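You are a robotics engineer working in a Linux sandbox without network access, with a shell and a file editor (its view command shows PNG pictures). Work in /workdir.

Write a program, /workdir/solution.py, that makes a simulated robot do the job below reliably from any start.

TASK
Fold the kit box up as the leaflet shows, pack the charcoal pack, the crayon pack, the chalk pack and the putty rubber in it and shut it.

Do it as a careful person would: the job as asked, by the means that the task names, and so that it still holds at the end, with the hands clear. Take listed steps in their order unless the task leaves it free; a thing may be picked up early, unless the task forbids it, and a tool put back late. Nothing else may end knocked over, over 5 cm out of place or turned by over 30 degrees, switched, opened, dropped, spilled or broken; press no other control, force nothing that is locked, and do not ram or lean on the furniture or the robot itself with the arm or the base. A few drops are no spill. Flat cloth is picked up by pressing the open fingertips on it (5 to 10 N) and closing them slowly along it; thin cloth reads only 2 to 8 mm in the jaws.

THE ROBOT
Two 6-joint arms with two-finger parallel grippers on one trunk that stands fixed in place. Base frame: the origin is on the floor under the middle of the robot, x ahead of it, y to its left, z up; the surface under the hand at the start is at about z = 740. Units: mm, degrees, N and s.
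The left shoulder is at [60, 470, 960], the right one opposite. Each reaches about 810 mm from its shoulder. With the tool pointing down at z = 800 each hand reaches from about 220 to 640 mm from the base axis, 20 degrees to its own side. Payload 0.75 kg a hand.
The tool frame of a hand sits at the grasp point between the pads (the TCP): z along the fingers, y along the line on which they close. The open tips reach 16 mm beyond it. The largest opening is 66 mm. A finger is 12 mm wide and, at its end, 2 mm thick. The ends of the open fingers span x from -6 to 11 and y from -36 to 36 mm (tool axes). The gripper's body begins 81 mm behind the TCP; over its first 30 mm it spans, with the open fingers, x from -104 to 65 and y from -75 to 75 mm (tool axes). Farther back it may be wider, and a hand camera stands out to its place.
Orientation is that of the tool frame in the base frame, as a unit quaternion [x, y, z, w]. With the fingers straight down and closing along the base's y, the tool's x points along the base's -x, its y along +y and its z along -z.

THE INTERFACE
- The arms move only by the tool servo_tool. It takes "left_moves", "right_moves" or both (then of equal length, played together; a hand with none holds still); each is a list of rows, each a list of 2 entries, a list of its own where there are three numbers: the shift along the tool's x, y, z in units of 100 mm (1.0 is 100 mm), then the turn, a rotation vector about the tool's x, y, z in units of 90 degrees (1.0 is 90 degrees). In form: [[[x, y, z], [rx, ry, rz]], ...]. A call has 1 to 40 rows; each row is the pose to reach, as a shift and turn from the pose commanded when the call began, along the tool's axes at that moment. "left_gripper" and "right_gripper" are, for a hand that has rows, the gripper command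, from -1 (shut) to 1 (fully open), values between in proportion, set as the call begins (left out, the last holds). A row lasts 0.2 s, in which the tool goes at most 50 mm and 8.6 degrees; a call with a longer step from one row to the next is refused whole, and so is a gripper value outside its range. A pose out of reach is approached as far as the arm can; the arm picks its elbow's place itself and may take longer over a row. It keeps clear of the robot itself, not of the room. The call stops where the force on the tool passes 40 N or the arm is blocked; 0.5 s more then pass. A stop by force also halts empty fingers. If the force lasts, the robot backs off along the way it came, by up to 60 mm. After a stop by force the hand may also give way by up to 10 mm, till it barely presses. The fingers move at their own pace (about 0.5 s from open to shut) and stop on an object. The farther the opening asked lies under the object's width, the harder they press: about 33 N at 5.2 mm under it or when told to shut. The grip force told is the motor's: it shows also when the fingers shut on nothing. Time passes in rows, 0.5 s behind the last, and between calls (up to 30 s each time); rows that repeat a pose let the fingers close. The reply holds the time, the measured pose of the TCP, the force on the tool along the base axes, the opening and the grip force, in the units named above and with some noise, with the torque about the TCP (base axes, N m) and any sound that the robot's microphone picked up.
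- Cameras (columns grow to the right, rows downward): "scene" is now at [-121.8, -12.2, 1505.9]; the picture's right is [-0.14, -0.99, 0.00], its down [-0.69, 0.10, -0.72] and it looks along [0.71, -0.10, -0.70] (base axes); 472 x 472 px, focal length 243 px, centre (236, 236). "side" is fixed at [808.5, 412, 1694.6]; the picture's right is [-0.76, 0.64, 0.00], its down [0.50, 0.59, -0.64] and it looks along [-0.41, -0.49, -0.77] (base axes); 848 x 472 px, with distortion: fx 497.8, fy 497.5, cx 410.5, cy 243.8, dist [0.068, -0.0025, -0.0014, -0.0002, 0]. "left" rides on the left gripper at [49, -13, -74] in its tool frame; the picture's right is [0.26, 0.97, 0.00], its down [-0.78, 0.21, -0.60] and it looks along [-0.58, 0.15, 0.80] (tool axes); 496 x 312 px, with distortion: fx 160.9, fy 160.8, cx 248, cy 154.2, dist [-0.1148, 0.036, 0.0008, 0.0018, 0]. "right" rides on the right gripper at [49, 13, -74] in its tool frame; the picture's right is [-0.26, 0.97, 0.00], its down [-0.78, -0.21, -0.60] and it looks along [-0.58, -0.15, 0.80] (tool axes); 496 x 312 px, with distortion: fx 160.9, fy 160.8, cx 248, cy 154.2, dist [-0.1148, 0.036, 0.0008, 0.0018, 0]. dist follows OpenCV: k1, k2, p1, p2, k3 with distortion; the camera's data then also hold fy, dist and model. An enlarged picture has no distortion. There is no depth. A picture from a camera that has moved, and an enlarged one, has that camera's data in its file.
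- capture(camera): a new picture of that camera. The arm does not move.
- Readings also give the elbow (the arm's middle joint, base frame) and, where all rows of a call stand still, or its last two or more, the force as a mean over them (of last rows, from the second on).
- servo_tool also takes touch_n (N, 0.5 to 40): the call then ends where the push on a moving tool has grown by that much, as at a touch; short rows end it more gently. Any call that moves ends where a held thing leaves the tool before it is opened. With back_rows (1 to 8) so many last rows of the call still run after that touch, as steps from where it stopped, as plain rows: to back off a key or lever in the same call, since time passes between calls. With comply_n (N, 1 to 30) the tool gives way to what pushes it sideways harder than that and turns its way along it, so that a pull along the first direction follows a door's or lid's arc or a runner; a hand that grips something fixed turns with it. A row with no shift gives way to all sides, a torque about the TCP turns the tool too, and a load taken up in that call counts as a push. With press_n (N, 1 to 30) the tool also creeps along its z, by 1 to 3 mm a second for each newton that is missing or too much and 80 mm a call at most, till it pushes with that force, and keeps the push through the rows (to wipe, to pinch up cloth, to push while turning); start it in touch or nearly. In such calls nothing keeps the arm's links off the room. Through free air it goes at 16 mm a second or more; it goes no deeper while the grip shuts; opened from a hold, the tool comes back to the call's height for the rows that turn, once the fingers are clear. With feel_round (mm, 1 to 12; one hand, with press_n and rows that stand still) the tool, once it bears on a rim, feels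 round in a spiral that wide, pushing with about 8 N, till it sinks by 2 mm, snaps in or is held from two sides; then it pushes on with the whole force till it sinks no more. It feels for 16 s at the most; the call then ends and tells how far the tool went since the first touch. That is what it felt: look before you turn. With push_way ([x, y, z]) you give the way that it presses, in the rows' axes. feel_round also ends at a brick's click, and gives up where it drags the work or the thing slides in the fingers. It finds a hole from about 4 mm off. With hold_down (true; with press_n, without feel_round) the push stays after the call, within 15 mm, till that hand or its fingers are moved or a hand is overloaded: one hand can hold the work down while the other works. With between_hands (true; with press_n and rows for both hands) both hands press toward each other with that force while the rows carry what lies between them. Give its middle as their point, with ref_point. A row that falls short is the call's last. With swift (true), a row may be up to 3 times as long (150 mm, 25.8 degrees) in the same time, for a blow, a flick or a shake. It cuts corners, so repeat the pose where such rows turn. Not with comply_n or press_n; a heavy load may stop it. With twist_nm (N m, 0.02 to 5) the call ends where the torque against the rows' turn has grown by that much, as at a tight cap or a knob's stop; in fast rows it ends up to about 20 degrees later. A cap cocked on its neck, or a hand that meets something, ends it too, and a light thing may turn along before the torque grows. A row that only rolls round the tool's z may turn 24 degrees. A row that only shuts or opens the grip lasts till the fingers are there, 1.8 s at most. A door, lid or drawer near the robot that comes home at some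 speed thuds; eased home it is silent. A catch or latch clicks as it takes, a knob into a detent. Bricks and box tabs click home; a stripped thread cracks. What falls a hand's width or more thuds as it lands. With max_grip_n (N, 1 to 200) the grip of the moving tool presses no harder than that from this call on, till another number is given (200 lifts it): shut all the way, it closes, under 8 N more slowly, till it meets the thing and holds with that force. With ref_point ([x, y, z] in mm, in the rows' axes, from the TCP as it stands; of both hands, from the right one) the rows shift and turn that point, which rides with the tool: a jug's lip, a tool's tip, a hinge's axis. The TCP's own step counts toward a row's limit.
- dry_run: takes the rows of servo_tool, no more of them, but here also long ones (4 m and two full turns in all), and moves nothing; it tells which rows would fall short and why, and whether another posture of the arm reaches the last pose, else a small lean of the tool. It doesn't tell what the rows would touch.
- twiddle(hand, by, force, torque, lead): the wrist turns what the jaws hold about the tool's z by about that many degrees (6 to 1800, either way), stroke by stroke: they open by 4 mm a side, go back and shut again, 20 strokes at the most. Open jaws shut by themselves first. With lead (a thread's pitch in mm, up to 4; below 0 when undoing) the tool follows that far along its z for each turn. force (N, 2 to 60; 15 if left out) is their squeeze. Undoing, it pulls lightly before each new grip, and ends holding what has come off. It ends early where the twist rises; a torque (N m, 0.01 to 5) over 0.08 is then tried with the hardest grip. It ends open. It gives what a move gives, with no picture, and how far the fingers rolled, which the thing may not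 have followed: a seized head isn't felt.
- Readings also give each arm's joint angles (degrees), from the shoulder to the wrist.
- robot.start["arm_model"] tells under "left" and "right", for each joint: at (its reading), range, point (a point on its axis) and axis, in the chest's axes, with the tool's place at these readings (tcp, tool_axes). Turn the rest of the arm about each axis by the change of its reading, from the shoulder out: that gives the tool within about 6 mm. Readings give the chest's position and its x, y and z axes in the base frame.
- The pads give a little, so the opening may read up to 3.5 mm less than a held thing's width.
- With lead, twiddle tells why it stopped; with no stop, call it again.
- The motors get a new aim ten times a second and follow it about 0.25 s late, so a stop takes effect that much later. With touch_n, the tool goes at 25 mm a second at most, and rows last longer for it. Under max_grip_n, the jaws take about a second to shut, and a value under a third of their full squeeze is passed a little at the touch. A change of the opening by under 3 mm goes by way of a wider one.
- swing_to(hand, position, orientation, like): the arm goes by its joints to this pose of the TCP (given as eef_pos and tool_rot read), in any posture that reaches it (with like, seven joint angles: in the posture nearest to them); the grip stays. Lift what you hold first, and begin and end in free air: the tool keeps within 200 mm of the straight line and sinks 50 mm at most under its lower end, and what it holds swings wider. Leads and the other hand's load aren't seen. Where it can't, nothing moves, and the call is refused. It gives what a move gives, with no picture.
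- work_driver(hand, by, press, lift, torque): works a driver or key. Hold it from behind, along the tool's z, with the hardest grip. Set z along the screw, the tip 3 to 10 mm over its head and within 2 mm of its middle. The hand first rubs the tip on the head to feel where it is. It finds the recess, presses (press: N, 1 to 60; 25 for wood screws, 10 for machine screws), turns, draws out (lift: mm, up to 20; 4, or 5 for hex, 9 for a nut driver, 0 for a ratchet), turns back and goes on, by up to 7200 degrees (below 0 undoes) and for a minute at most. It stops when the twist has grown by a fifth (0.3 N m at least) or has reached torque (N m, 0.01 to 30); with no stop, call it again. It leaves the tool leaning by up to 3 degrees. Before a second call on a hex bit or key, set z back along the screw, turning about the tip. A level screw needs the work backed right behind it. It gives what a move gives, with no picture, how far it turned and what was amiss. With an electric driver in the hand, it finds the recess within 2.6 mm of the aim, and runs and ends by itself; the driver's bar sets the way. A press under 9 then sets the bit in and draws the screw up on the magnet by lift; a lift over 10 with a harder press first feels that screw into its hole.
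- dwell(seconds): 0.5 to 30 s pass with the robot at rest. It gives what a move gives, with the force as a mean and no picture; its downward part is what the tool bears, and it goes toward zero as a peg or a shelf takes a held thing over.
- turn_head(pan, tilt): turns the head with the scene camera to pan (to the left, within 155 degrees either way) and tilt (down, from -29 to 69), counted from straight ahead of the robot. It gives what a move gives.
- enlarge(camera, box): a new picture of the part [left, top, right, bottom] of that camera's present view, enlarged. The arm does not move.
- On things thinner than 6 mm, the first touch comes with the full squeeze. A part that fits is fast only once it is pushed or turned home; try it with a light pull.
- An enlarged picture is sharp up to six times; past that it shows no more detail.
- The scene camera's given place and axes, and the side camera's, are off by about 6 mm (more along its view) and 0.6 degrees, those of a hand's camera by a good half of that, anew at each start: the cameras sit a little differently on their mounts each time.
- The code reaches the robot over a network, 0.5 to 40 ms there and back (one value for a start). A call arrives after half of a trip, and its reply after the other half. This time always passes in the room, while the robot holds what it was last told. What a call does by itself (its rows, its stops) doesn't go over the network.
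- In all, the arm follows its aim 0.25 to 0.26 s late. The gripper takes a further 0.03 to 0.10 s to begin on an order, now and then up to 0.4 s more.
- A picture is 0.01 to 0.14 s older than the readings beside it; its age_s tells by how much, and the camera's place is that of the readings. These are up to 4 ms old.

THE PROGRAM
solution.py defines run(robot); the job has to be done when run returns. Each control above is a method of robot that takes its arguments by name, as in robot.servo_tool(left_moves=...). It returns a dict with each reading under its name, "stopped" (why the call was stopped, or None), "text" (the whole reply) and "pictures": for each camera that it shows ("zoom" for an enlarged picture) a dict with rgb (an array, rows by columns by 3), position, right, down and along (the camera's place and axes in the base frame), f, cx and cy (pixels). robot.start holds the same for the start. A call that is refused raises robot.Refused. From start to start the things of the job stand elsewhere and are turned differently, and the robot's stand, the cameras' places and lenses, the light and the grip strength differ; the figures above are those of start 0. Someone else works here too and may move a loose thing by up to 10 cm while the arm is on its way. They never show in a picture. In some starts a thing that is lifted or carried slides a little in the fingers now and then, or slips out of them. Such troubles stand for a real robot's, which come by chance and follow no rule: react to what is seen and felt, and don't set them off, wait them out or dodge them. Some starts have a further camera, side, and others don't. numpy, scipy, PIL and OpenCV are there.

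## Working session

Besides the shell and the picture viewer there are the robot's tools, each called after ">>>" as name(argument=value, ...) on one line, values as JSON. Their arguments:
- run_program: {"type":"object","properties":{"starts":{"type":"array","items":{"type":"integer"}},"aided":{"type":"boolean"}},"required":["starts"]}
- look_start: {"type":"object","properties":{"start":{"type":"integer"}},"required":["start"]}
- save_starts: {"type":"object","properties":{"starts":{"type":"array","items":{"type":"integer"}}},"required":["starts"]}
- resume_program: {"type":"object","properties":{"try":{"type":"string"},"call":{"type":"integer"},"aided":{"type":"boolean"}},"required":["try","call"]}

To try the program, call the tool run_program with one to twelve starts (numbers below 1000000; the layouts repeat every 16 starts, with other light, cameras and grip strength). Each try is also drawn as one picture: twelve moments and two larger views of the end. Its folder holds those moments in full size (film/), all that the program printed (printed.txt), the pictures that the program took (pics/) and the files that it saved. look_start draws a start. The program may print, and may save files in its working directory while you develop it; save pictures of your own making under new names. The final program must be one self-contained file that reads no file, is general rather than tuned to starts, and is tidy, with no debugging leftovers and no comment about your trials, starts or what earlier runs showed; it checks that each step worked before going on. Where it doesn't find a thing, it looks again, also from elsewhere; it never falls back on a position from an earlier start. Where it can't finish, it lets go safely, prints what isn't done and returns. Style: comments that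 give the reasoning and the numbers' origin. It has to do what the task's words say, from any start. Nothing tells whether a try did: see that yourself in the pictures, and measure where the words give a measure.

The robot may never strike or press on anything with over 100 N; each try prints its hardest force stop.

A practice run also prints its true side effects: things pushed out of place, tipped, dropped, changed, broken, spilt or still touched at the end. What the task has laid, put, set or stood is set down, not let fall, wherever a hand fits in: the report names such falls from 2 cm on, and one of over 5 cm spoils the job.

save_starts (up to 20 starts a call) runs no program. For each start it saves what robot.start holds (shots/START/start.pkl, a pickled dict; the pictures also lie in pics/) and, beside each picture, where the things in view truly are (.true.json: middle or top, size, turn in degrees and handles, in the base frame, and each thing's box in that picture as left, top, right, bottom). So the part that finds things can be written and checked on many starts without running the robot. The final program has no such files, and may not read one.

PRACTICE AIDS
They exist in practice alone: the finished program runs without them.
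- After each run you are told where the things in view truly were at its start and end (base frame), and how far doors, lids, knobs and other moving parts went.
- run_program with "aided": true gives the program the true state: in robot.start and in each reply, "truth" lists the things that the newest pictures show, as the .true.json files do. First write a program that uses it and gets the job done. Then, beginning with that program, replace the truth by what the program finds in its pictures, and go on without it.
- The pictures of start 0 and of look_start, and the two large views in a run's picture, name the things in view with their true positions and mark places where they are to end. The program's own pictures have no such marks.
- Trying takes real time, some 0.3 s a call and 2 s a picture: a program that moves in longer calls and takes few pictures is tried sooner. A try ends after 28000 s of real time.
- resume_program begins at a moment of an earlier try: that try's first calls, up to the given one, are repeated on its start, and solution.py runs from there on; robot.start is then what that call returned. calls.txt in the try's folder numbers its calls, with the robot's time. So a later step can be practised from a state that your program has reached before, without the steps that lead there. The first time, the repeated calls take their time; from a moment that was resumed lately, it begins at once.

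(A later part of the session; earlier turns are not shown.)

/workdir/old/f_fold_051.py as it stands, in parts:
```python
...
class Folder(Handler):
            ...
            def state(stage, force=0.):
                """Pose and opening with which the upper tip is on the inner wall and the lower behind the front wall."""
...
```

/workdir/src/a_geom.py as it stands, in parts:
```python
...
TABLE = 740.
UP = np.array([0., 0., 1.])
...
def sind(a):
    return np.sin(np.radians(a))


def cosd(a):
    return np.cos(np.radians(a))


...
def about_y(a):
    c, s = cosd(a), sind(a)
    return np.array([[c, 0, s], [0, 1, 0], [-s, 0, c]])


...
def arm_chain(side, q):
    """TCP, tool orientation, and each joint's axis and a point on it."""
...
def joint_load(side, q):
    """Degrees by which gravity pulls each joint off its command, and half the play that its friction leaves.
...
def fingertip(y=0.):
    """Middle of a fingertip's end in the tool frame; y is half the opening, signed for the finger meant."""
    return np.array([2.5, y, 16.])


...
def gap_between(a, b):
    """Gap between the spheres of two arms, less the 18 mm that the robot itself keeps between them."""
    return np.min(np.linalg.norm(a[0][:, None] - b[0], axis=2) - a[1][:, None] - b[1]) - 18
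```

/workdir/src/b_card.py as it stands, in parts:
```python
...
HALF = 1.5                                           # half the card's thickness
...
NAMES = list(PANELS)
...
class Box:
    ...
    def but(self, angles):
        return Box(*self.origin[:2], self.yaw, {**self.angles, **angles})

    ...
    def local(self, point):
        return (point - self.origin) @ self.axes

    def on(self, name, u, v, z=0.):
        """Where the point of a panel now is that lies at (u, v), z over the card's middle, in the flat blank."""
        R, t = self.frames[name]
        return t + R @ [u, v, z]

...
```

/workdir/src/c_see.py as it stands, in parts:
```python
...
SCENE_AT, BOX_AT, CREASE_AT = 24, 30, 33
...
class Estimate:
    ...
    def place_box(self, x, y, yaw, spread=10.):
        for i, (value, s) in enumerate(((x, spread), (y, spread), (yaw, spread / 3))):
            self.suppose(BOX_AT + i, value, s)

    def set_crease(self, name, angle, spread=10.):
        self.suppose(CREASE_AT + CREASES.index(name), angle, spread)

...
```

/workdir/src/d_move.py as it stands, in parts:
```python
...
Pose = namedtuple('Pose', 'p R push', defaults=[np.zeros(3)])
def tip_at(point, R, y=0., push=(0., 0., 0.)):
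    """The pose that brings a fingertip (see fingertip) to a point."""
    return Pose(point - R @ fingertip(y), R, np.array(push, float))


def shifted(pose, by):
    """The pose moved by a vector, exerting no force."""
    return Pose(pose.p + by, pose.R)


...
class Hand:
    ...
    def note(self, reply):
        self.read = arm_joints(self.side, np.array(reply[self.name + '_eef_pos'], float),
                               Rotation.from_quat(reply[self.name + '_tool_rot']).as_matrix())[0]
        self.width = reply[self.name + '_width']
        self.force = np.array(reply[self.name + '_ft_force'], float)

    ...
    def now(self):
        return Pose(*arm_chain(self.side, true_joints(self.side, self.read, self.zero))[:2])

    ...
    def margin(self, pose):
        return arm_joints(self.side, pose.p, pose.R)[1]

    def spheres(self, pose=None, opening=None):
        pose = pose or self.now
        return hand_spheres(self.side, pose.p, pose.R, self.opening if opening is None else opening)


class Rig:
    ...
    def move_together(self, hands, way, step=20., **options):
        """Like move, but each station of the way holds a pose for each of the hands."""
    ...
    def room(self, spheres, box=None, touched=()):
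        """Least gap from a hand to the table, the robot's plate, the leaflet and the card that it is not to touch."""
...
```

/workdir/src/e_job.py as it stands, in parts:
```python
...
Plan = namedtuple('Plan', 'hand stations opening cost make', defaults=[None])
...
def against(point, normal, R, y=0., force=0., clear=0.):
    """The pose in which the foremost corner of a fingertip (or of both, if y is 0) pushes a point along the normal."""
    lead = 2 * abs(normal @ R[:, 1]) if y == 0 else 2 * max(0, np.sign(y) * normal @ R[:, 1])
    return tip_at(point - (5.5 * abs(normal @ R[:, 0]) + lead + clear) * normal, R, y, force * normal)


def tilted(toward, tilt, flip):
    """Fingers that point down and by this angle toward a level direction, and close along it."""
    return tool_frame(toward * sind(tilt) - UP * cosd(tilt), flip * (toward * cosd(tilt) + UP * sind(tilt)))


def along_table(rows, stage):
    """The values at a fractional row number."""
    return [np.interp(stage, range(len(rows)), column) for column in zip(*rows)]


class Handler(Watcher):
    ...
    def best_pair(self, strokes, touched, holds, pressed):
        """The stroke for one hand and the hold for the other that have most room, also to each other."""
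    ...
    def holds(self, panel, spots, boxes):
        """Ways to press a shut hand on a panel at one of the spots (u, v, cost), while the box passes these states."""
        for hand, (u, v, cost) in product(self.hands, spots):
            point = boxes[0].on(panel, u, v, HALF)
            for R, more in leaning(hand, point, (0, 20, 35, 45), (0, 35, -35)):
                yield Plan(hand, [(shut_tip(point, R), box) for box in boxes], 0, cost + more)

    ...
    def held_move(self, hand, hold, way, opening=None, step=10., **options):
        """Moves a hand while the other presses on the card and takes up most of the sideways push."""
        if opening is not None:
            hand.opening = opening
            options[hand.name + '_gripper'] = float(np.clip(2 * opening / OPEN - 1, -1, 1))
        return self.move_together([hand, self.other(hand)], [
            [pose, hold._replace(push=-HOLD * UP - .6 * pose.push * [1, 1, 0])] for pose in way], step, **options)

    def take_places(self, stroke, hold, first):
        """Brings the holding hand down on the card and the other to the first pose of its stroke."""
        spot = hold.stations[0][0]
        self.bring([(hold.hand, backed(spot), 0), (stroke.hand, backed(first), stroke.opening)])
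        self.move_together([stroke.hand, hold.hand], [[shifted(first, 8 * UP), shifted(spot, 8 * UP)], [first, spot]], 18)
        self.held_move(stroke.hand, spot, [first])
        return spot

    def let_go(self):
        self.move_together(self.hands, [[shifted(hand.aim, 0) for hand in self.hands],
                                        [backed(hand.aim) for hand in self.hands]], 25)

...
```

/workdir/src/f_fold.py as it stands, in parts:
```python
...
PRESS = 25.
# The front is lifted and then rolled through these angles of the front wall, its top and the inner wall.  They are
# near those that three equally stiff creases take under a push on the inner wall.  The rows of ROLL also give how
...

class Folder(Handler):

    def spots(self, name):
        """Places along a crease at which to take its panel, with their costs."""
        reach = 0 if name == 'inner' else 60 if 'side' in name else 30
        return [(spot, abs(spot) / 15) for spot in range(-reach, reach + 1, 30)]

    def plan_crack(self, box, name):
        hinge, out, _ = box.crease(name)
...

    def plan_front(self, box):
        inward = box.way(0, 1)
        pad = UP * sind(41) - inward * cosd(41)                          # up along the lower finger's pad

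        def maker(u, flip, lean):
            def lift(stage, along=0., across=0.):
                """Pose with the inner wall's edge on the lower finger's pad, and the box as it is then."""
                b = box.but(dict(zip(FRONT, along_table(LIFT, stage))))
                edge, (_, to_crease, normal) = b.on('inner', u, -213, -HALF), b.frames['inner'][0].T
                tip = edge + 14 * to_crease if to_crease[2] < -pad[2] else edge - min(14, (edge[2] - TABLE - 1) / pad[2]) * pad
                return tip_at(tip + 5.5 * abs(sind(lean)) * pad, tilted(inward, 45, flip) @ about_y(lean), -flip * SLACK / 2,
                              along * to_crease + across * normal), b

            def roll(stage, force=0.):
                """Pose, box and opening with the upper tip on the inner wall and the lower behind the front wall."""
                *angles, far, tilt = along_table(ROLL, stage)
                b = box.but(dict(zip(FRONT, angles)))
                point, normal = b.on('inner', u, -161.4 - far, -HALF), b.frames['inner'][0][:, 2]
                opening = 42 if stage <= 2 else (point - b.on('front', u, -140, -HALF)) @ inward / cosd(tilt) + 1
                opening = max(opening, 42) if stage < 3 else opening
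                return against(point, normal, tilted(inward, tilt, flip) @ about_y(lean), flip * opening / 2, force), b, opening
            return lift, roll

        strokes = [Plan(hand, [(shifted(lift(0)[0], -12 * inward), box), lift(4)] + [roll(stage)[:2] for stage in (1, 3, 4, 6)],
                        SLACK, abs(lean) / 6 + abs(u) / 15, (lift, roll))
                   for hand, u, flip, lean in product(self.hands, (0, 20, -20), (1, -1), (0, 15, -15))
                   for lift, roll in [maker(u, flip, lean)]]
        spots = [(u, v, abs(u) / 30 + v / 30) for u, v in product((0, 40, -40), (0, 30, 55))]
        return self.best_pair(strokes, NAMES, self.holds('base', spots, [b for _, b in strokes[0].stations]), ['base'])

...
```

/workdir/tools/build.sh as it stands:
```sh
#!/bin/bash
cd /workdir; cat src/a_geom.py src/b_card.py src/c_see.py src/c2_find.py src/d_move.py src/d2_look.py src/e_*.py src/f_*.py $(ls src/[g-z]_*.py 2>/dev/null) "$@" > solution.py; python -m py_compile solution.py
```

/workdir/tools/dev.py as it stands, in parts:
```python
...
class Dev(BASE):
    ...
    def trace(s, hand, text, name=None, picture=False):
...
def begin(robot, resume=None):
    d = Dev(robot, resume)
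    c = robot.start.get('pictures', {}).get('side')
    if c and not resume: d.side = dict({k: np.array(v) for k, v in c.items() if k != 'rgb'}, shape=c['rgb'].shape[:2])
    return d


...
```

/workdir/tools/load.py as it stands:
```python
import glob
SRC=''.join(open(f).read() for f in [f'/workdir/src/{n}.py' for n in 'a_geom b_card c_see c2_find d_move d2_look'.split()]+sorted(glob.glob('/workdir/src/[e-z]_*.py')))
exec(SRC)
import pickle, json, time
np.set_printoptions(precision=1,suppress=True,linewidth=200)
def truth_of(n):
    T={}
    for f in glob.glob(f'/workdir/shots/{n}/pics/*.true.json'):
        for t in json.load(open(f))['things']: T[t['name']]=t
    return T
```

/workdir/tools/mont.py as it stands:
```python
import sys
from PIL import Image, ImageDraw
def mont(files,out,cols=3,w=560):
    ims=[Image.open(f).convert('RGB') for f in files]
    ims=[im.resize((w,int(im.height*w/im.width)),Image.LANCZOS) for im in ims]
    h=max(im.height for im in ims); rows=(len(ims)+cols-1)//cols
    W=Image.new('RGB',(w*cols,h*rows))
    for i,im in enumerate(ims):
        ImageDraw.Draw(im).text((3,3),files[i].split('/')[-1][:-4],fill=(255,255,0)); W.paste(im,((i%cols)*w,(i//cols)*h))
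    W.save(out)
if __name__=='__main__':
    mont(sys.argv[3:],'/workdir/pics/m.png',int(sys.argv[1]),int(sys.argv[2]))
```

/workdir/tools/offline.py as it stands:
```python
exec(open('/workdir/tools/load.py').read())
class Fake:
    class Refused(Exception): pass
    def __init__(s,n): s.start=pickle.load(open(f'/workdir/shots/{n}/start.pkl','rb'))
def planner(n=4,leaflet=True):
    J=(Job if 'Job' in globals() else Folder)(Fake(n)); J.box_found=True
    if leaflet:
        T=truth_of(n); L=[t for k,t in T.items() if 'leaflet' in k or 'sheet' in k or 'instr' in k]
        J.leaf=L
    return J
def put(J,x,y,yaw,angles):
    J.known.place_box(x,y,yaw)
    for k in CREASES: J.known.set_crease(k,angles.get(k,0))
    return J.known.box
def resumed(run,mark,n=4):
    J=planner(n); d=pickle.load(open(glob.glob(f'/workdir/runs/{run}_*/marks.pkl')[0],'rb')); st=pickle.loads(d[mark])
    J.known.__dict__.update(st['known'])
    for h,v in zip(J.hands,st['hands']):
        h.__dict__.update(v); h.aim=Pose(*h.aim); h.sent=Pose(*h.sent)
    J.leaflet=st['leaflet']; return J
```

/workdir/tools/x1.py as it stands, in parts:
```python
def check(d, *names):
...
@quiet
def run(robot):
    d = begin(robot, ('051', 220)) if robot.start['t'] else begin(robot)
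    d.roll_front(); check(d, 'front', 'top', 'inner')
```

>>> resume_program(try="051_start4", call=220, aided=true)

```text
start 4: the program ran to its end; ended at 473 s after 42 calls; force stops 0; side effects: none; picture: runs/052_start4/film.png
truly, at the start (base frame, mm): kit box middle [412.0, 35.0, 741.0], turned -165.0 degrees; charcoal pack middle [512.0, 430.0, 749.0], turned -65.0 degrees; kit box inside top [413.0, 33.0, 743.0], turned -165.0 degrees; crayon pack middle [650.0, 365.0, 748.0], turned 138.0 degrees; chalk pack middle [631.0, -557.0, 750.0], turned 45.0 degrees; putty rubber middle [500.0, -499.0, 749.0], turned 42.0 degrees; kit box front wall middle [378.0, 158.0, 741.0], turned to -0.0 degrees (shut 90.0, open 0.0); kit box wall top middle [370.0, 187.0, 741.0], turned to -0.0 degrees (shut 90.0, open 0.0); kit box right lid wing middle [371.0, -241.0, 741.0], turned to 0.0 degrees (shut 90.0, open 0.0); kit box right back ear middle [328.0, -121.0, 741.0], turned to 0.0 degrees (shut 90.0, open 0.0); kit box inner wall middle [362.0, 215.0, 741.0], turned to 0.0 degrees (shut 90.0, open 0.0); kit box lid middle [479.0, -207.0, 741.0], turned to 0.0 degrees (shut 90.0, open 0.0); kit box left front ear middle [497.0, 190.0, 741.0], turned to -0.0 degrees (shut 90.0, open 0.0); kit box back wall middle [447.0, -89.0, 741.0], turned to -0.0 degrees (shut 90.0, open 0.0); kit box right front ear middle [260.0, 125.0, 741.0], turned to -0.0 degrees (shut 90.0, open 0.0); kit box left side middle [531.0, 68.0, 741.0], turned to 0.0 degrees (shut 90.0, open 0.0)
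truly, at the end (base frame, mm): kit box middle [428.0, 94.0, 742.0], turned -180.0 degrees; charcoal pack middle [512.0, 430.0, 749.0], turned -65.0 degrees; kit box inside top [428.0, 92.0, 743.0], turned -180.0 degrees; crayon pack middle [650.0, 365.0, 748.0], turned 138.0 degrees; chalk pack middle [631.0, -557.0, 750.0], turned 45.0 degrees; putty rubber middle [500.0, -499.0, 749.0], turned 42.0 degrees; kit box wall top middle [427.0, 202.0, 791.0], turned to 142.7 degrees (shut 90.0, open 0.0); kit box front wall middle [427.0, 200.0, 768.0], turned to 79.6 degrees (shut 90.0, open 0.0); kit box inner wall middle [427.0, 186.0, 767.0], turned to 14.1 degrees (shut 90.0, open 0.0); kit box left back ear middle [509.0, -7.0, 777.0], turned to 83.7 degrees (shut 90.0, open 0.0); kit box right back ear middle [347.0, -8.0, 778.0], turned to 83.5 degrees (shut 90.0, open 0.0); kit box back wall middle [428.0, -34.0, 742.0], turned to -0.0 degrees (shut 90.0, open 0.0); kit box left front ear middle [527.0, 165.0, 769.0], turned to 163.4 degrees (shut 90.0, open 0.0); kit box right front ear middle [327.0, 163.0, 769.0], turned to 163.1 degrees (shut 90.0, open 0.0); kit box left side middle [535.0, 95.0, 766.0], turned to 66.4 degrees (shut 90.0, open 0.0); kit box right side middle [320.0, 93.0, 766.0], turned to 65.6 degrees (shut 90.0, open 0.0)
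truly, parts that move: kit box front wall turns from 90 (shut) to 0 (open) degrees: -0 at the start, -0.2 to 110 on the way, 79.6 at the end; kit box wall top turns from 90 (shut) to 0 (open) degrees: -0 at the start, -0 to 142.7 on the way, 142.7 at the end; kit box right lid wing turns from 90 (shut) to 0 (open) degrees: 0 at the start, 0 to 0.2 on the way, 0.2 at the end; kit box right back ear turns from 90 (shut) to 0 (open) degrees: 0 at the start, -0.3 to 147 on the way, 83.5 at the end; kit box inner wall turns from 90 (shut) to 0 (open) degrees: 0 at the start, 0 to 20.5 on the way, 14.1 at the end; kit box lid turns from 90 (shut) to 0 (open) degrees: 0 at the start, 0 to 0 on the way, -0 at the end; kit box left front ear turns from 90 (shut) to 0 (open) degrees: -0 at the start, -0 to 172 on the way, 163.4 at the end; kit box back wall turns from 90 (shut) to 0 (open) degrees: -0 at the start, -0 to 0.1 on the way, -0 at the end
```

```bash
cd /workdir; cat runs/052_start4/trace.txt | cut -c1-260; ls runs/052_start4/pics/*zoom.png | wc -l; python tools/mont.py 4 400 runs/052_start4/pics/*zoom.png
```

```text
[226] l at edge: err [ -6.4 -11.8   2. ] F [ 13.  -18.1  21.7] w 53.9 g 0.0 front=0.2 top=0.5 inner=4.7 front ear+=85.9 front ear-=85.3 side+=78.3 side-=74.8 box [430.0, 94.0, 741.0] -179.0 0
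[228] l lift 2: err [-2.1 -2.  -2.1] F [ 2.5 -2.6 -6.7] w 54.8 g 1.4 front=25.0 top=8.6 inner=14.0 front ear+=85.9 front ear-=85.3 side+=78.3 side-=74.8 box [430.0, 94.0, 741.0] -179.0 0
[230] l lift 4: err [-2.6 -2.4 -2.8] F [ 5.9 -5.6  4. ] w 54.6 g 0.5 front=77.6 top=5.3 inner=10.4 front ear+=86.4 front ear-=85.6 side+=78.3 side-=74.8 box [430.0, 94.0, 741.0] -179.0 0
[233] l before: err [-5.3 -2.2 -3. ] F [ 0.9 -1.9  1.1] w 41.4 g 0.0 front=39.9 top=1.4 inner=7.4 front ear+=86.0 front ear-=85.4 side+=78.3 side-=74.8 box [430.0, 94.0, 741.0] -179.0 0
[235] l stage 1.00 (42): err [-3.6 -2.4 -2.4] F [-0.9 -2.  -5.9] w 41.6 g 0.0 front=63.3 top=2.0 inner=7.6 front ear+=86.0 front ear-=85.4 side+=78.3 side-=74.8 box [430.0, 94.0, 741.0] -179.0 0
[237] l stage 2.00 (42): err [-2.3 -3.2 -3.5] F [ 6.9 -5.9  5.7] w 41.6 g 0.1 front=90.6 top=3.2 inner=7.9 front ear+=90.8 front ear-=90.9 side+=78.3 side-=74.8 box [430.0, 94.0, 741.0] -179.0 0
[238] l stage 2.50 (42): err [-2.5 -6.3 -2.9] F [ 2.6 -6.5  0. ] w 41.7 g 0.0
[240] l stage 3.00 (45): err [-2.5 -6.2 -1.8] F [ 7.9 -9.4 10.5] w 45.4 g 0.2 front=103.6 top=32.3 inner=16.7 front ear+=150.8 front ear-=148.1 side+=71.5 side-=71.0 box [430.0, 94.0, 741.0] -179.0 0
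[241] l stage 3.50 (47): err [-3.3 -5.5  0.2] F [ 8.9 -9.4  9.9] w 46.3 g 0.1
[243] l stage 4.00 (47): err [-5.5 -3.3  5.5] F [ 8.3 -9.5 11. ] w 46.5 g 0.1 front=107.5 top=57.5 inner=15.8 front ear+=154.3 front ear-=154.3 side+=66.4 side-=66.4 box [430.0, 94.0, 741.0] -179.0 0
[244] l stage 4.33 (44): err [-5.6 -0.5  6.4] F [ 4.8 -4.6  9.5] w 45.3 g 0.9
[245] l stage 4.67 (40): err [-5.5  2.   7.6] F [ 6.  -3.5  8.2] w 40.8 g 1.0
[247] l stage 5.00 (36): err [-5.   4.4  8.4] F [ 5.5 -3.3  8.1] w 36.7 g 2.1 front=109.9 top=94.6 inner=14.6 front ear+=170.0 front ear-=170.0 side+=61.9 side-=61.9 box [431.0, 95.0, 741.0] -179.0 0
[248] l stage 5.25 (31): err [-5.3  6.2 10.4] F [ 4.7 -1.3 12.1] w 31.4 g 2.4
[250] l stage 5.50 (25): err [-5.2  9.  14.2] F [ 7.9 -2.7 15.9] w 26.2 g 9.5 front=106.6 top=111.8 inner=10.8 front ear+=172.0 front ear-=172.0 side+=63.1 side-=63.1 box [431.0, 95.0, 741.0] -179.0 0
[251] l stage 5.75 (18): err [-5.2  9.1 17. ] F [ 9.4 -3.3 19.4] w 21.7 g 21.2
[253] l stage 6.00 (11): err [-4.9 12.1 19.3] F [10.7 -4.4 21.6] w 21.3 g 19.8 front=103.3 top=126.4 inner=5.0 front ear+=171.3 front ear-=171.4 side+=63.9 side-=64.6 box [431.0, 95.0, 741.0] -179.0 0
[255] l pinched: err [-5.  12.  19.3] F [10.7 -2.6 21.8] w 21.2 g 19.9 front=103.2 top=126.9 inner=4.6 front ear+=171.3 front ear-=171.4 side+=64.1 side-=64.8 box [431.0, 95.0, 741.0] -179.0 0
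[258] l opened: err [-4.1  3.1  3.1] F [ 2.7 -0.5  7.2] w 23.4 g 21.3 front=82.2 top=141.1 inner=14.3 front ear+=164.1 front ear-=164.3 side+=65.6 side-=66.3 box [431.0, 95.0, 741.0] -179.0 0
[262] update True box [426.   95.2] -179.5 true [428.0, 94.0] -180.0 tilt 0 | side+ 65/66 | side- 67/66 | front ear+ 163/163 | front ear- 163/163 | back ear+ 84/84 | back ear- 85/84 | front 79/80 | top 143/143 | inner 14/14
== MARK 262 t=473 real=66 front
14
```

View /workdir/pics/m.png

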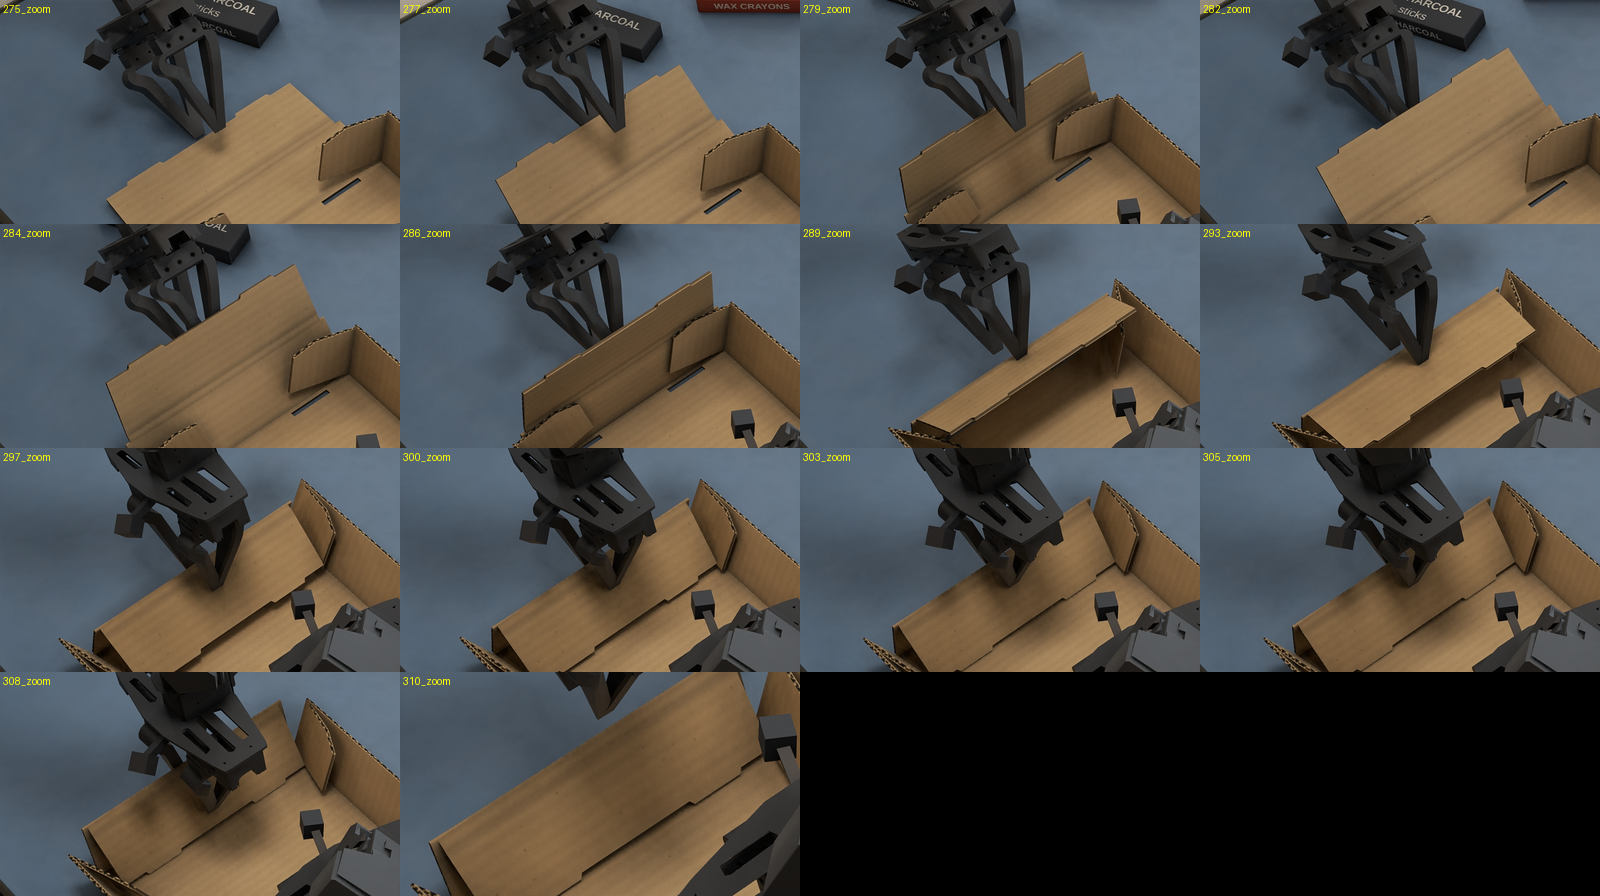

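```bash
cd /workdir; python - <<'E'
s=open('src/f_fold.py').read()
a=s.index('# The front is lifted'); b=s.index('class Folder')
s=s[:a]+'''# A crease is stiff for its first 15 degrees and then gives way at a steady torque, so of several creases in a row
# only the most loaded one bends.  The tables give angles of the front wall, its top and the inner wall.
FRONT = 'front', 'top', 'inner'
LIFT = [(0, 1, 4), (10, 5, 9), (25, 8, 13)]                          # on one finger's pad, till it can be pinched
CURL = [(25, 8, 13), (0, 4, 42), (0, 5, 85), (0, 6, 129), (30, 6, 99), (80, 3, 52), (50, 3, 60)]      # in the pinch
# Between the open fingers; with how far from its crease the inner wall is touched, and the tilt of the tool.
ROLL = [(40, 3, 60, 24, 58), (52, 6, 92, 28, 58), (68, 8, 92, 36, 48), (82, 8, 96, 38, 34), (90, 15, 105, 38, 15),
        (90, 45, 105, 38, 4), (90, 90, 90, 40, 0)]


'''+s[b:]
a=s.index('    def plan_front')
s=s[:a]+'''    def plan_curl(self, box):
        inward = box.way(0, 1)
        pad = UP * sind(41) - inward * cosd(41)                          # up along the lower finger's pad

        def maker(u, flip, lean):
            def lift(stage, along=0., across=0.):
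                """Pose with the inner wall's edge on the lower finger's pad, and the box as it is then."""
                b = box.but(dict(zip(FRONT, along_table(LIFT, stage))))
                edge, (_, to_crease, normal) = b.on('inner', u, -213, -HALF), b.frames['inner'][0].T
                tip = edge - (min(14, (edge[2] - TABLE - 1) / pad[2]) - 5.5 * abs(sind(lean))) * pad
                return tip_at(tip, tilted(inward, 45, flip) @ about_y(lean), -flip * 11, along * to_crease + across * normal), b

            def pinch(stage, down=0., across=0.):
                """Pose with the inner wall between the pads, their tips 7 mm from its crease, and the box."""
                angles = along_table(CURL, stage)
                b = box.but(dict(zip(FRONT, angles)))
                return tip_at(b.on('inner', u, -168.4 - 5.5 * abs(sind(lean))), tilted(inward, 90 - sum(angles), flip) @ about_y(lean),
                              0, across * b.frames['front'][0][:, 2] - down * UP), b
            return lift, pinch

        strokes = [Plan(hand, [(shifted(lift(0)[0], -12 * inward), box)] + [pinch(stage) for stage in (1, 2, 3, 4, 5)],
                        22, abs(lean) / 6 + abs(u) / 15, (lift, pinch))
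                   for hand, u, flip, lean in product(self.hands, (0, 15, -15), (1, -1), (0, 12, -12))
                   for lift, pinch in [maker(u, flip, lean)]]
        spots = [(u, v, abs(u) / 30 + v / 15) for u, v in product((0, 40, -40), (0, 20, 40, 60))]
        return self.best_pair(strokes, NAMES, self.holds('base', spots, [box]), ['base'])

    def curl_front(self):
        """Bends the inner wall's crease well over and then the front wall's, which leaves them a hook."""
        box = self.known.box
        stroke, hold = self.plan_curl(box)
        hand, (lift, pinch), inward = stroke.hand, stroke.make, box.way(0, 1)
        spot = self.take_places(stroke, hold, stroke.stations[0][0])
        names = ['front', 'top', 'inner', 'front ear+', 'front ear-', 'side+', 'side-']
        self.held_move(hand, spot, [lift(0, 3)[0]] + [lift(k, 3 * (k < 1.5), 1 + 1.5 * k)[0] for k in np.linspace(0, 2, 9)], step=6)
        self.trace(hand, 'lift 2', names, True)
        self.held_move(hand, spot, [shifted(pinch(0)[0], 8 * pinch(0)[1].frames['inner'][0][:, 2]), pinch(0)[0]])
        self.held_move(hand, spot, [hand.aim] * 3, 0, max_grip_n=200)
        self.trace(hand, 'pinched', names, True)
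        self.held_move(hand, spot, [pinch(k, 18 * k)[0] for k in np.linspace(0, 1, 5)])
        self.trace(hand, 'down', names, True)
        self.held_move(hand, spot, [pinch(k, 18)[0] for k in np.linspace(1, 2, 5)])
        self.trace(hand, 'upright', names, True)
        self.held_move(hand, spot, [pinch(k, 18)[0] for k in np.r_[2:3:.25, [3] * 25]])
        self.trace(hand, 'over', names, True)
        self.held_move(hand, spot, [pinch(k, 0, 4)[0] for k in np.linspace(3, 4, 5)])
        self.trace(hand, 'rising', names, True)
        self.held_move(hand, spot, [pinch(k, 0, 6)[0] for k in np.r_[4:5:.2, [5] * 18]])
        self.trace(hand, 'risen', names, True)
        self.held_move(hand, spot, [pinch(k)[0] for k in np.linspace(5, 6, 4)], step=15)
        self.held_move(hand, spot, [hand.aim] * 2 + [shifted(hand.aim, -55 * hand.aim.R[:, 2])], 40, step=20)
        self.trace(hand, 'free', names, True)
        self.let_go()
        for name, angle in zip(FRONT, ROLL[0]):
            self.known.set_crease(name, angle, 8)
        self.known.place_box(*self.known.state[BOX_AT:CREASE_AT], 5)
        return hand

    def plan_roll(self, box):
        inward = box.way(0, 1)

        def maker(u, flip, lean):
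            def roll(stage, force=0.):
                """Pose, box and opening with the upper tip on the inner wall and the lower behind the front wall."""
                *angles, far, tilt = along_table(ROLL, stage)
                b = box.but(dict(zip(FRONT, angles)))
                point, normal = b.on('inner', u, -161.4 - far, -HALF), b.frames['inner'][0][:, 2]
                outside, wall = b.on('front', u, -140, -HALF), b.frames['front'][0][:, 2]
                opening = 40 if stage < 2 else (point - outside) @ wall / (wall @ (inward * cosd(tilt) + UP * sind(tilt))) + 1
                return against(point, normal, tilted(inward, tilt, flip) @ about_y(lean), flip * opening / 2, force), b, opening
            return roll

        strokes = [Plan(hand, [(shifted(roll(0)[0], -30 * inward), box)] + [roll(stage)[:2] for stage in (1, 3, 4, 6)],
                        40, abs(lean) / 6 + abs(u) / 15, roll)
                   for hand, u, flip, lean in product(self.hands, (0, 20, -20), (1, -1), (0, 15, -15))
                   for roll in [maker(u, flip, lean)]]
        spots = [(u, v, abs(u) / 30 + v / 30) for u, v in product((0, 40, -40), (0, 30, 55))]
        return self.best_pair(strokes, NAMES, self.holds('base', spots, [b for _, b in strokes[0].stations]), ['base'])

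    def roll_front(self):
        """Raises the front wall, and rolls its top and the inner wall over the ears till the tabs are home."""
        box = self.known.box
        stroke, hold = self.plan_roll(box)
        hand, roll = stroke.hand, stroke.make
        spot = self.take_places(stroke, hold, stroke.stations[0][0])
        names = ['front', 'top', 'inner', 'front ear+', 'front ear-', 'side+', 'side-']
        last = 0
        for stage in (1, 2, 2.5, 3, 3.5, 4, 4.33, 4.67, 5, 5.25, 5.5, 5.75, 6):
            way = [roll(k, np.interp(k, (0, 1, 4, 5), (0, 4, 6, 0)))[0] for k in np.linspace(last, stage, 4)]
            self.held_move(hand, spot, way[bool(last):], roll(stage)[2], step=10, max_grip_n=30)
            self.trace(hand, 'stage %.2f (%.0f)' % (stage, roll(stage)[2]), names, stage in (1, 2, 3, 4, 5, 5.5, 6))
            last = stage
        self.held_move(hand, spot, [shifted(hand.aim, 0)] * 8, 0, max_grip_n=200)
        self.trace(hand, 'pinched', names, True)
        self.held_move(hand, spot, [hand.aim._replace(push=-20 * UP)] * 16)
        self.trace(hand, 'pressed', names, True)
        self.held_move(hand, spot, [shifted(hand.aim, 0)])
        self.held_move(hand, spot, [hand.aim] * 3, 24)
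        self.trace(hand, 'opened', names, True)
        self.let_go()
        for name in FRONT:
            self.known.set_crease(name, 90, 5)
        self.known.place_box(*self.known.state[BOX_AT:CREASE_AT], 5)
        return hand
'''
open('src/f_fold.py','w').write(s)
s=open('tools/x1.py').read()
s=s[:s.index('@quiet')]+'''@quiet
def run(robot):
    d = begin(robot, ('051', 220)) if robot.start['t'] else begin(robot)
    d.curl_front(); check(d, 'front', 'top', 'inner')
    d.roll_front(); check(d, 'front', 'top', 'inner')
'''
open('tools/x1.py','w').write(s)
E
cat > /tmp/a.py <<'E'
exec(open('tools/offline.py').read())
J=resumed('051',220); box=J.known.box
t=time.time(); st,ho=J.plan_curl(box); print(time.time()-t, st.hand.name, st.cost, ho.cost, box.local(ho.stations[0][0].p), ho.stations[0][0].R[:,2]@box.axes*100)
print([ (round(st.hand.margin(p)), round(J.room(st.hand.spheres(p,22),b,NAMES)), round(gap_between(st.hand.spheres(p,22),ho.hand.spheres(ho.stations[0][0],0)))) for p,b in st.stations])
box=box.but(dict(zip(FRONT,ROLL[0])))
st,ho=J.plan_roll(box); print(time.time()-t, st.hand.name, st.cost, ho.cost, box.local(ho.stations[0][0].p))
print([ (round(st.hand.margin(p)), round(J.room(st.hand.spheres(p,40),b,NAMES)), round(gap_between(st.hand.spheres(p,40),ho.hand.spheres(ho.stations[0][0],0)))) for p,b in st.stations])
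roll=st.make
for k in np.arange(0,6.1,.5):
    p,b,o=roll(k); print(k, round(o), box.local(p.p+p.R@fingertip(o/2)), box.local(p.p+p.R@fingertip(-o/2)), 'corner', box.local(b.on('top',0,-154.6)), 'edge', box.local(b.on('inner',0,-216)))
E
export OMP_NUM_THREADS=1 OPENBLAS_NUM_THREADS=1; python /tmp/a.py; tools/build.sh tools/dev.py tools/x1.py
```

```text
0.6473565101623535 left 1.0 7.0 [-2.  71.4 15.7] [ -2.8 -70.7 -70.7]
[(30, 28, 242), (30, 27, 195), (33, 27, 147), (10, 8, 33), (12, 27, 39), (8, 27, 26)]
2.032245635986328 left 0.0 3.3333333333333335 [ 0.1 41.2 17.8]
[(32, 39, 185), (31, 40, 127), (29, 52, 84), (32, 49, 59), (30, 33, 32)]
0.0 40 [  -0.  -165.    30.2] [  -0.  -143.8   64.1] corner [  -0.  -142.2   35.6] edge [  -0.  -134.9   93.5]
0.5 40 [   0.  -149.6   32.8] [   0.  -128.5   66.7] corner [   0.  -138.4   39.7] edge [   0.  -110.2   88.8]
1.0 40 [   0.  -135.5   30.5] [   0.  -114.3   64.4] corner [   0.  -134.2   43.3] edge [ -0.  -90.5  76.4]
1.5 40 [   0.  -125.4   34.7] [   0.  -101.4   66.6] corner [  -0.  -128.1   47.5] edge [  0.  -79.7  73.3]
2.0 43 [  -0.  -117.2   34. ] [  0.  -88.1  66.3] corner [   0.  -121.4   50.7] edge [ -0.  -69.6  68.7]
2.5 44 [   0.  -112.7   33.9] [ -0.  -79.2  63. ] corner [   0.  -115.2   52.8] edge [ -0.  -61.5  62.4]
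3.0 45 [  -0.  -108.4   33.2] [  0.  -70.9  58.4] corner [   0.  -108.9   54.1] edge [  0.  -54.6  55.2]
3.5 42 [   0.  -106.2   33.4] [ -0.  -67.7  50.9] corner [  -0.  -105.2   54.5] edge [ -0.  -52.4  44.3]
4.0 39 [   0.  -104.    33.3] [  0.  -66.1  43.5] corner [  -0.  -101.5   54.6] edge [ -0.  -52.5  33.9]
4.5 34 [  -0. -104.   29.] [  0.  -70.2  34.7] corner [  -0.  -101.5   54.6] edge [ -0.  -59.5  21.9]
5.0 28 [  -0.  -104.    25.3] [ -0.  -76.4  27.2] corner [  -0.  -101.5   54.6] edge [  0.  -69.4  12.1]
5.5 20 [  -0.  -104.    19.2] [ -0.  -83.7  19.9] corner [  -0.  -101.5   54.6] edge [ -0.  -81.1   4.5]
6.0 11 [   0.  -104.    14.6] [  0.  -93.2  14.6] corner [  -0.  -101.5   54.6] edge [  0.  -94.7   0. ]
```

>>> resume_program(try="051_start4", call=220, aided=true)

```text
start 4: the program ran to its end; ended at 495 s after 46 calls; force stops 0; side effects: kit box is still touched; kit box front is still touched; kit box inner is still touched; picture: runs/053_start4/film.png
truly, at the start (base frame, mm): kit box middle [412.0, 35.0, 741.0], turned -165.0 degrees; charcoal pack middle [512.0, 430.0, 749.0], turned -65.0 degrees; kit box inside top [413.0, 33.0, 743.0], turned -165.0 degrees; crayon pack middle [650.0, 365.0, 748.0], turned 138.0 degrees; chalk pack middle [631.0, -557.0, 750.0], turned 45.0 degrees; putty rubber middle [500.0, -499.0, 749.0], turned 42.0 degrees; kit box front wall middle [378.0, 158.0, 741.0], turned to -0.0 degrees (shut 90.0, open 0.0); kit box wall top middle [370.0, 187.0, 741.0], turned to -0.0 degrees (shut 90.0, open 0.0); kit box right lid wing middle [371.0, -241.0, 741.0], turned to 0.0 degrees (shut 90.0, open 0.0); kit box right back ear middle [328.0, -121.0, 741.0], turned to 0.0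 degrees (shut 90.0, open 0.0); kit box inner wall middle [362.0, 215.0, 741.0], turned to 0.0 degrees (shut 90.0, open 0.0); kit box lid middle [479.0, -207.0, 741.0], turned to 0.0 degrees (shut 90.0, open 0.0); kit box left front ear middle [497.0, 190.0, 741.0], turned to -0.0 degrees (shut 90.0, open 0.0); kit box back wall middle [447.0, -89.0, 741.0], turned to -0.0 degrees (shut 90.0, open 0.0); kit box right front ear middle [260.0, 125.0, 741.0], turned to -0.0 degrees (shut 90.0, open 0.0); kit box left side middle [531.0, 68.0, 741.0], turned to 0.0 degrees (shut 90.0, open 0.0)
truly, at the end (base frame, mm): kit box middle [431.0, 95.0, 741.0], turned -179.0 degrees; charcoal pack middle [512.0, 430.0, 749.0], turned -65.0 degrees; kit box inside top [431.0, 94.0, 743.0], turned -179.0 degrees; crayon pack middle [650.0, 365.0, 748.0], turned 138.0 degrees; chalk pack middle [631.0, -557.0, 750.0], turned 45.0 degrees; putty rubber middle [500.0, -499.0, 749.0], turned 42.0 degrees; kit box inner wall middle [429.0, 177.0, 784.0], turned to 123.9 degrees (shut 90.0, open 0.0); kit box wall top middle [429.0, 197.0, 798.0], turned to 8.2 degrees (shut 90.0, open 0.0); kit box front wall middle [429.0, 197.0, 768.0], turned to 90.0 degrees (shut 90.0, open 0.0); kit box left front ear middle [498.0, 195.0, 770.0], turned to 89.6 degrees (shut 90.0, open 0.0); kit box right front ear middle [359.0, 192.0, 770.0], turned to 89.6 degrees (shut 90.0, open 0.0); kit box back wall middle [433.0, -33.0, 741.0], turned to -0.0 degrees (shut 90.0, open 0.0); kit box right back ear middle [363.0, -7.0, 770.0], turned to 83.7 degrees (shut 90.0, open 0.0); kit box left back ear middle [502.0, -5.0, 770.0], turned to 83.9 degrees (shut 90.0, open 0.0); kit box right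 side middle [332.0, 94.0, 768.0], turned to 85.1 degrees (shut 90.0, open 0.0); kit box left side middle [529.0, 97.0, 768.0], turned to 85.1 degrees (shut 90.0, open 0.0)
truly, parts that move: kit box front wall turns from 90 (shut) to 0 (open) degrees: -0 at the start, -0.2 to 90 on the way, 90 at the end; kit box wall top turns from 90 (shut) to 0 (open) degrees: -0 at the start, -0 to 8.2 on the way, 8.2 at the end; kit box right lid wing turns from 90 (shut) to 0 (open) degrees: 0 at the start, 0 to 0.2 on the way, 0.2 at the end; kit box right back ear turns from 90 (shut) to 0 (open) degrees: 0 at the start, 0 to 83.8 on the way, 83.7 at the end; kit box inner wall turns from 90 (shut) to 0 (open) degrees: 0 at the start, 0 to 127.2 on the way, 123.9 at the end; kit box lid turns from 90 (shut) to 0 (open) degrees: 0 at the start, 0 to 0 on the way, -0 at the end; kit box left front ear turns from 90 (shut) to 0 (open) degrees: -0 at the start, -0 to 122.2 on the way, 89.6 at the end; kit box back wall turns from 90 (shut) to 0 (open) degrees: -0 at the start, -0 to 0.1 on the way, -0 at the end
pped in row 3 (left hand): the held thing left the tool; the commanded pose is now the measured one
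```

```bash
cd /workdir; cat runs/053_start4/trace.txt | cut -c1-260; ls runs/053_start4/pics/*zoom.png | wc -l; python tools/mont.py 4 400 runs/053_start4/pics/*zoom.png
```

```text
[226] l lift 2: err [-3.  -2.3 -1.9] F [-2.2 -1.4 -5.8] w 23.0 g 0.9 front=23.0 top=8.1 inner=13.4 front ear+=85.9 front ear-=85.3 side+=78.3 side-=74.8 box [430.0, 94.0, 741.0] -179.0 0
[229] l pinched: err [-3.5 -2.5 -2.6] F [ 4.3 -1.3  2.6] w 2.1 g 23.0 front=21.5 top=7.9 inner=14.2 front ear+=85.9 front ear-=85.3 side+=78.3 side-=74.8 box [430.0, 94.0, 741.0] -179.0 0
[231] l down: err [-3.4 -2.  -0.3] F [12.5 -5.1 23.7] w 2.7 g 23.0 front=-0.2 top=5.1 inner=33.6 front ear+=85.9 front ear-=85.3 side+=78.3 side-=74.8 box [430.0, 94.0, 741.0] -179.0 0
[233] l upright: err [-3.2 -1.5  0.4] F [ 9.9 -6.4 21.5] w 1.8 g 22.9 front=-0.2 top=2.7 inner=84.4 front ear+=85.9 front ear-=85.3 side+=78.3 side-=74.8 box [430.0, 94.0, 741.0] -179.0 0
[235] l over: err [-3.3 -0.3  1.9] F [ 8.9 -9.2 19.4] w 1.8 g 23.0 front=0.8 top=6.6 inner=127.2 front ear+=85.9 front ear-=87.3 side+=78.3 side-=77.2 box [430.0, 94.0, 741.0] -179.0 0
[237] l rising: err [-3.5 -2.5 -2.7] F [ 0.5 -3.8 -7.3] w 1.8 g 23.0 front=25.5 top=6.6 inner=101.7 front ear+=85.9 front ear-=85.4 side+=78.3 side-=75.6 box [431.0, 94.0, 741.0] -179.0 0
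[239] l risen: err [-3.4 -2.9  0.6] F [  5.5 -12.5   1.4] w 1.8 g 22.6 front=77.8 top=0.8 inner=55.7 front ear+=86.4 front ear-=85.9 side+=78.3 side-=75.6 box [431.0, 94.0, 741.0] -179.0 0
[242] l free: err [-2.6 -2.  -2. ] F [ 1.2 -1.  -4.4] w 39.8 g 0.1 front=41.1 top=0.8 inner=63.8 front ear+=86.0 front ear-=85.4 side+=78.3 side-=75.6 box [431.0, 94.0, 741.0] -179.0 0
[246] update False box [428.5  94.6] -178.9 true [430.0, 94.0] -179.0 tilt 0 | side+ 78/78 | side- 76/76 | front ear+ 86/86 | front ear- 85/85 | back ear+ 84/84 | back ear- 84/84 | front 41/41 | inner 64/64
[250] update True box [428.5  95.2] -178.5 true [430.0, 94.0] -179.0 tilt 0 | side+ 78/78 | side- 76/76 | front ear+ 86/86 | front ear- 86/85 | back ear+ 84/84 | back ear- 84/84 | front 41/41 | top 2/1 | inner 65/64
== MARK 250 t=468 real=73 front
[256] l stage 1.00 (40): err [-3.5 -3.4 -2.3] F [ 5.9 -3.3  5.5] w 40.2 g 0.2 front=53.9 top=3.3 inner=94.4 front ear+=86.0 front ear-=85.4 side+=78.3 side-=75.6 box [430.0, 94.0, 741.0] -179.0 0
[258] l stage 2.00 (43): err [-2.6 -5.  -3.1] F [ 1.  -3.4 -3. ] w 43.2 g 0.2 front=72.2 top=4.0 inner=97.0 front ear+=91.4 front ear-=102.1 side+=78.3 side-=76.2 box [430.0, 94.0, 741.0] -179.0 0
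[259] l stage 2.50 (44): err [-2.6 -3.  -0.9] F [ 3.9 -3.6  0.9] w 44.6 g 0.3
[261] l stage 3.00 (45): err [-2.9 -2.5  0.6] F [ 2.5 -3.8  1.4] w 44.9 g 1.2 front=88.3 top=3.9 inner=94.8 front ear+=111.3 front ear-=122.2 side+=81.6 side-=82.3 box [430.0, 94.0, 741.0] -179.0 0
[262] l stage 3.50 (42): err [-1.6 -2.5 -0.5] F [ 7.3 -5.1  4. ] w 42.6 g 0.7
[264] l stage 4.00 (39): err [-1.2 -2.2 -2.7] F [ 7.4 -4.7  5.5] w 39.3 g 1.2 front=89.3 top=6.3 inner=118.2 front ear+=89.5 front ear-=89.5 side+=83.9 side-=83.9 box [430.0, 94.0, 741.0] -179.0 0
[265] l stage 4.33 (36): err [-1.5 -0.9 -0.5] F [ 8.1 -5.   5.2] w 36.9 g 1.3
STOP 266 stopped in row 3 (left hand): the held thing left the tool; the commanded pose is now the measured one
Traceback (most recent call last):
  File "solution.py", line 1438, in run
    try: f(robot)
         ~^^^^^^^
  File "solution.py", line 1474, in run
    d.roll_front(); check(d, 'front', 'top', 'inner')
    ~~~~~~~~~~~~^^
  File "solution.py", line 1302, in roll_front
    self.held_move(hand, spot, way[bool(last):], roll(stage)[2], step=10, max_grip_n=30)
    ~~~~~~~~~~~~~~^^^^^^^^^^^^^^^^^^^^^^^^^^^^^^^^^^^^^^^^^^^^^^^^^^^^^^^^^^^^^^^^^^^^^^
  File "solution.py", line 1005, in held_move
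    return self.move_together([hand, self.other(hand)], [
           ~~~~~~~~~~~~~~~~~~^^^^^^^^^^^^^^^^^^^^^^^^^^^^
  File "solution.py", line 701, in move_together
    raise Trouble(reply['stopped'] or 'a pose was not reached')
<run_path>.Trouble: stopped in row 3 (left hand): the held thing left the tool; the commanded pose is now the measured one

13
```

View /workdir/pics/m.png

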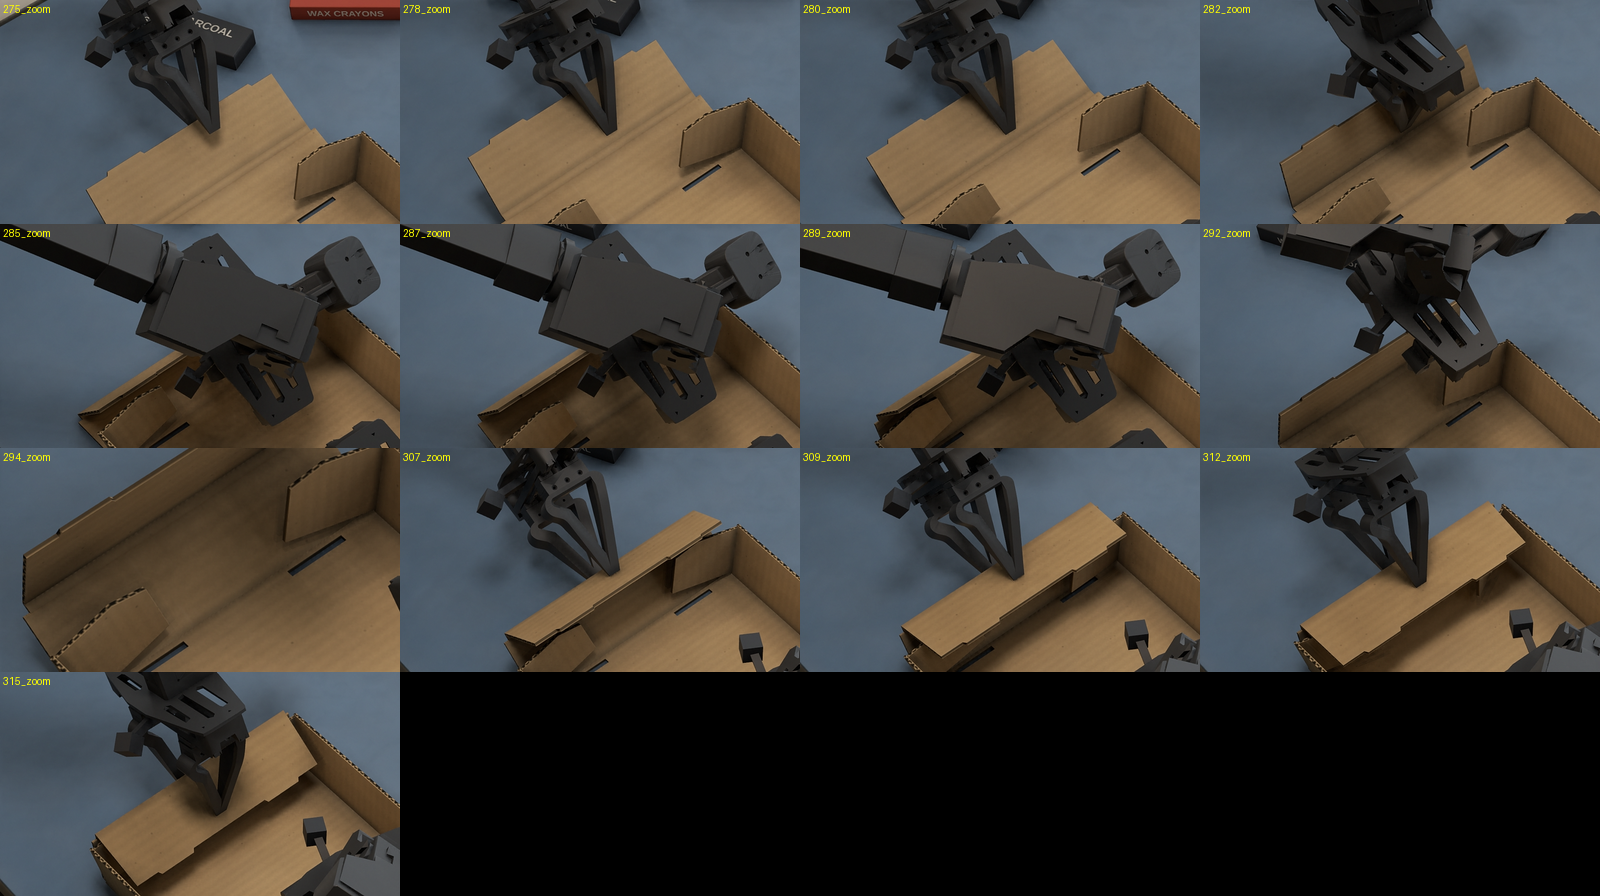

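```bash
cd /workdir; cat > tools/x2.py <<'E'
@quiet
def run(robot):
    print(robot.start['text'])
    d = begin(robot, ('053', 250))
    for h in d.hands: h.note(robot.start); h.stop_read = h.read.copy(); h.sent = Pose(*arm_chain(h.side, h.read)[:2]); h.aim = h.now; h.joints = h.read; h.play = np.zeros(6)
    L, R = d.hands
    for stage in (5, 5.33, 5.67, 6):
        pass
    d.move_together(d.hands, [[shifted(h.aim, 40 * UP) for h in d.hands], [shifted(h.aim, 100 * UP) for h in d.hands]], 15)
    for h in d.hands:
        sag, fr = joint_load(h.side, h.read)
        np.set_printoptions(precision=2)
        print(h.name, 'err', h.now.p - h.aim.p, 'joint err', h.read - h.joints, 'sag', sag, 'fr', fr)
E
tools/build.sh tools/dev.py tools/x2.py
```

```text
(no output)
```

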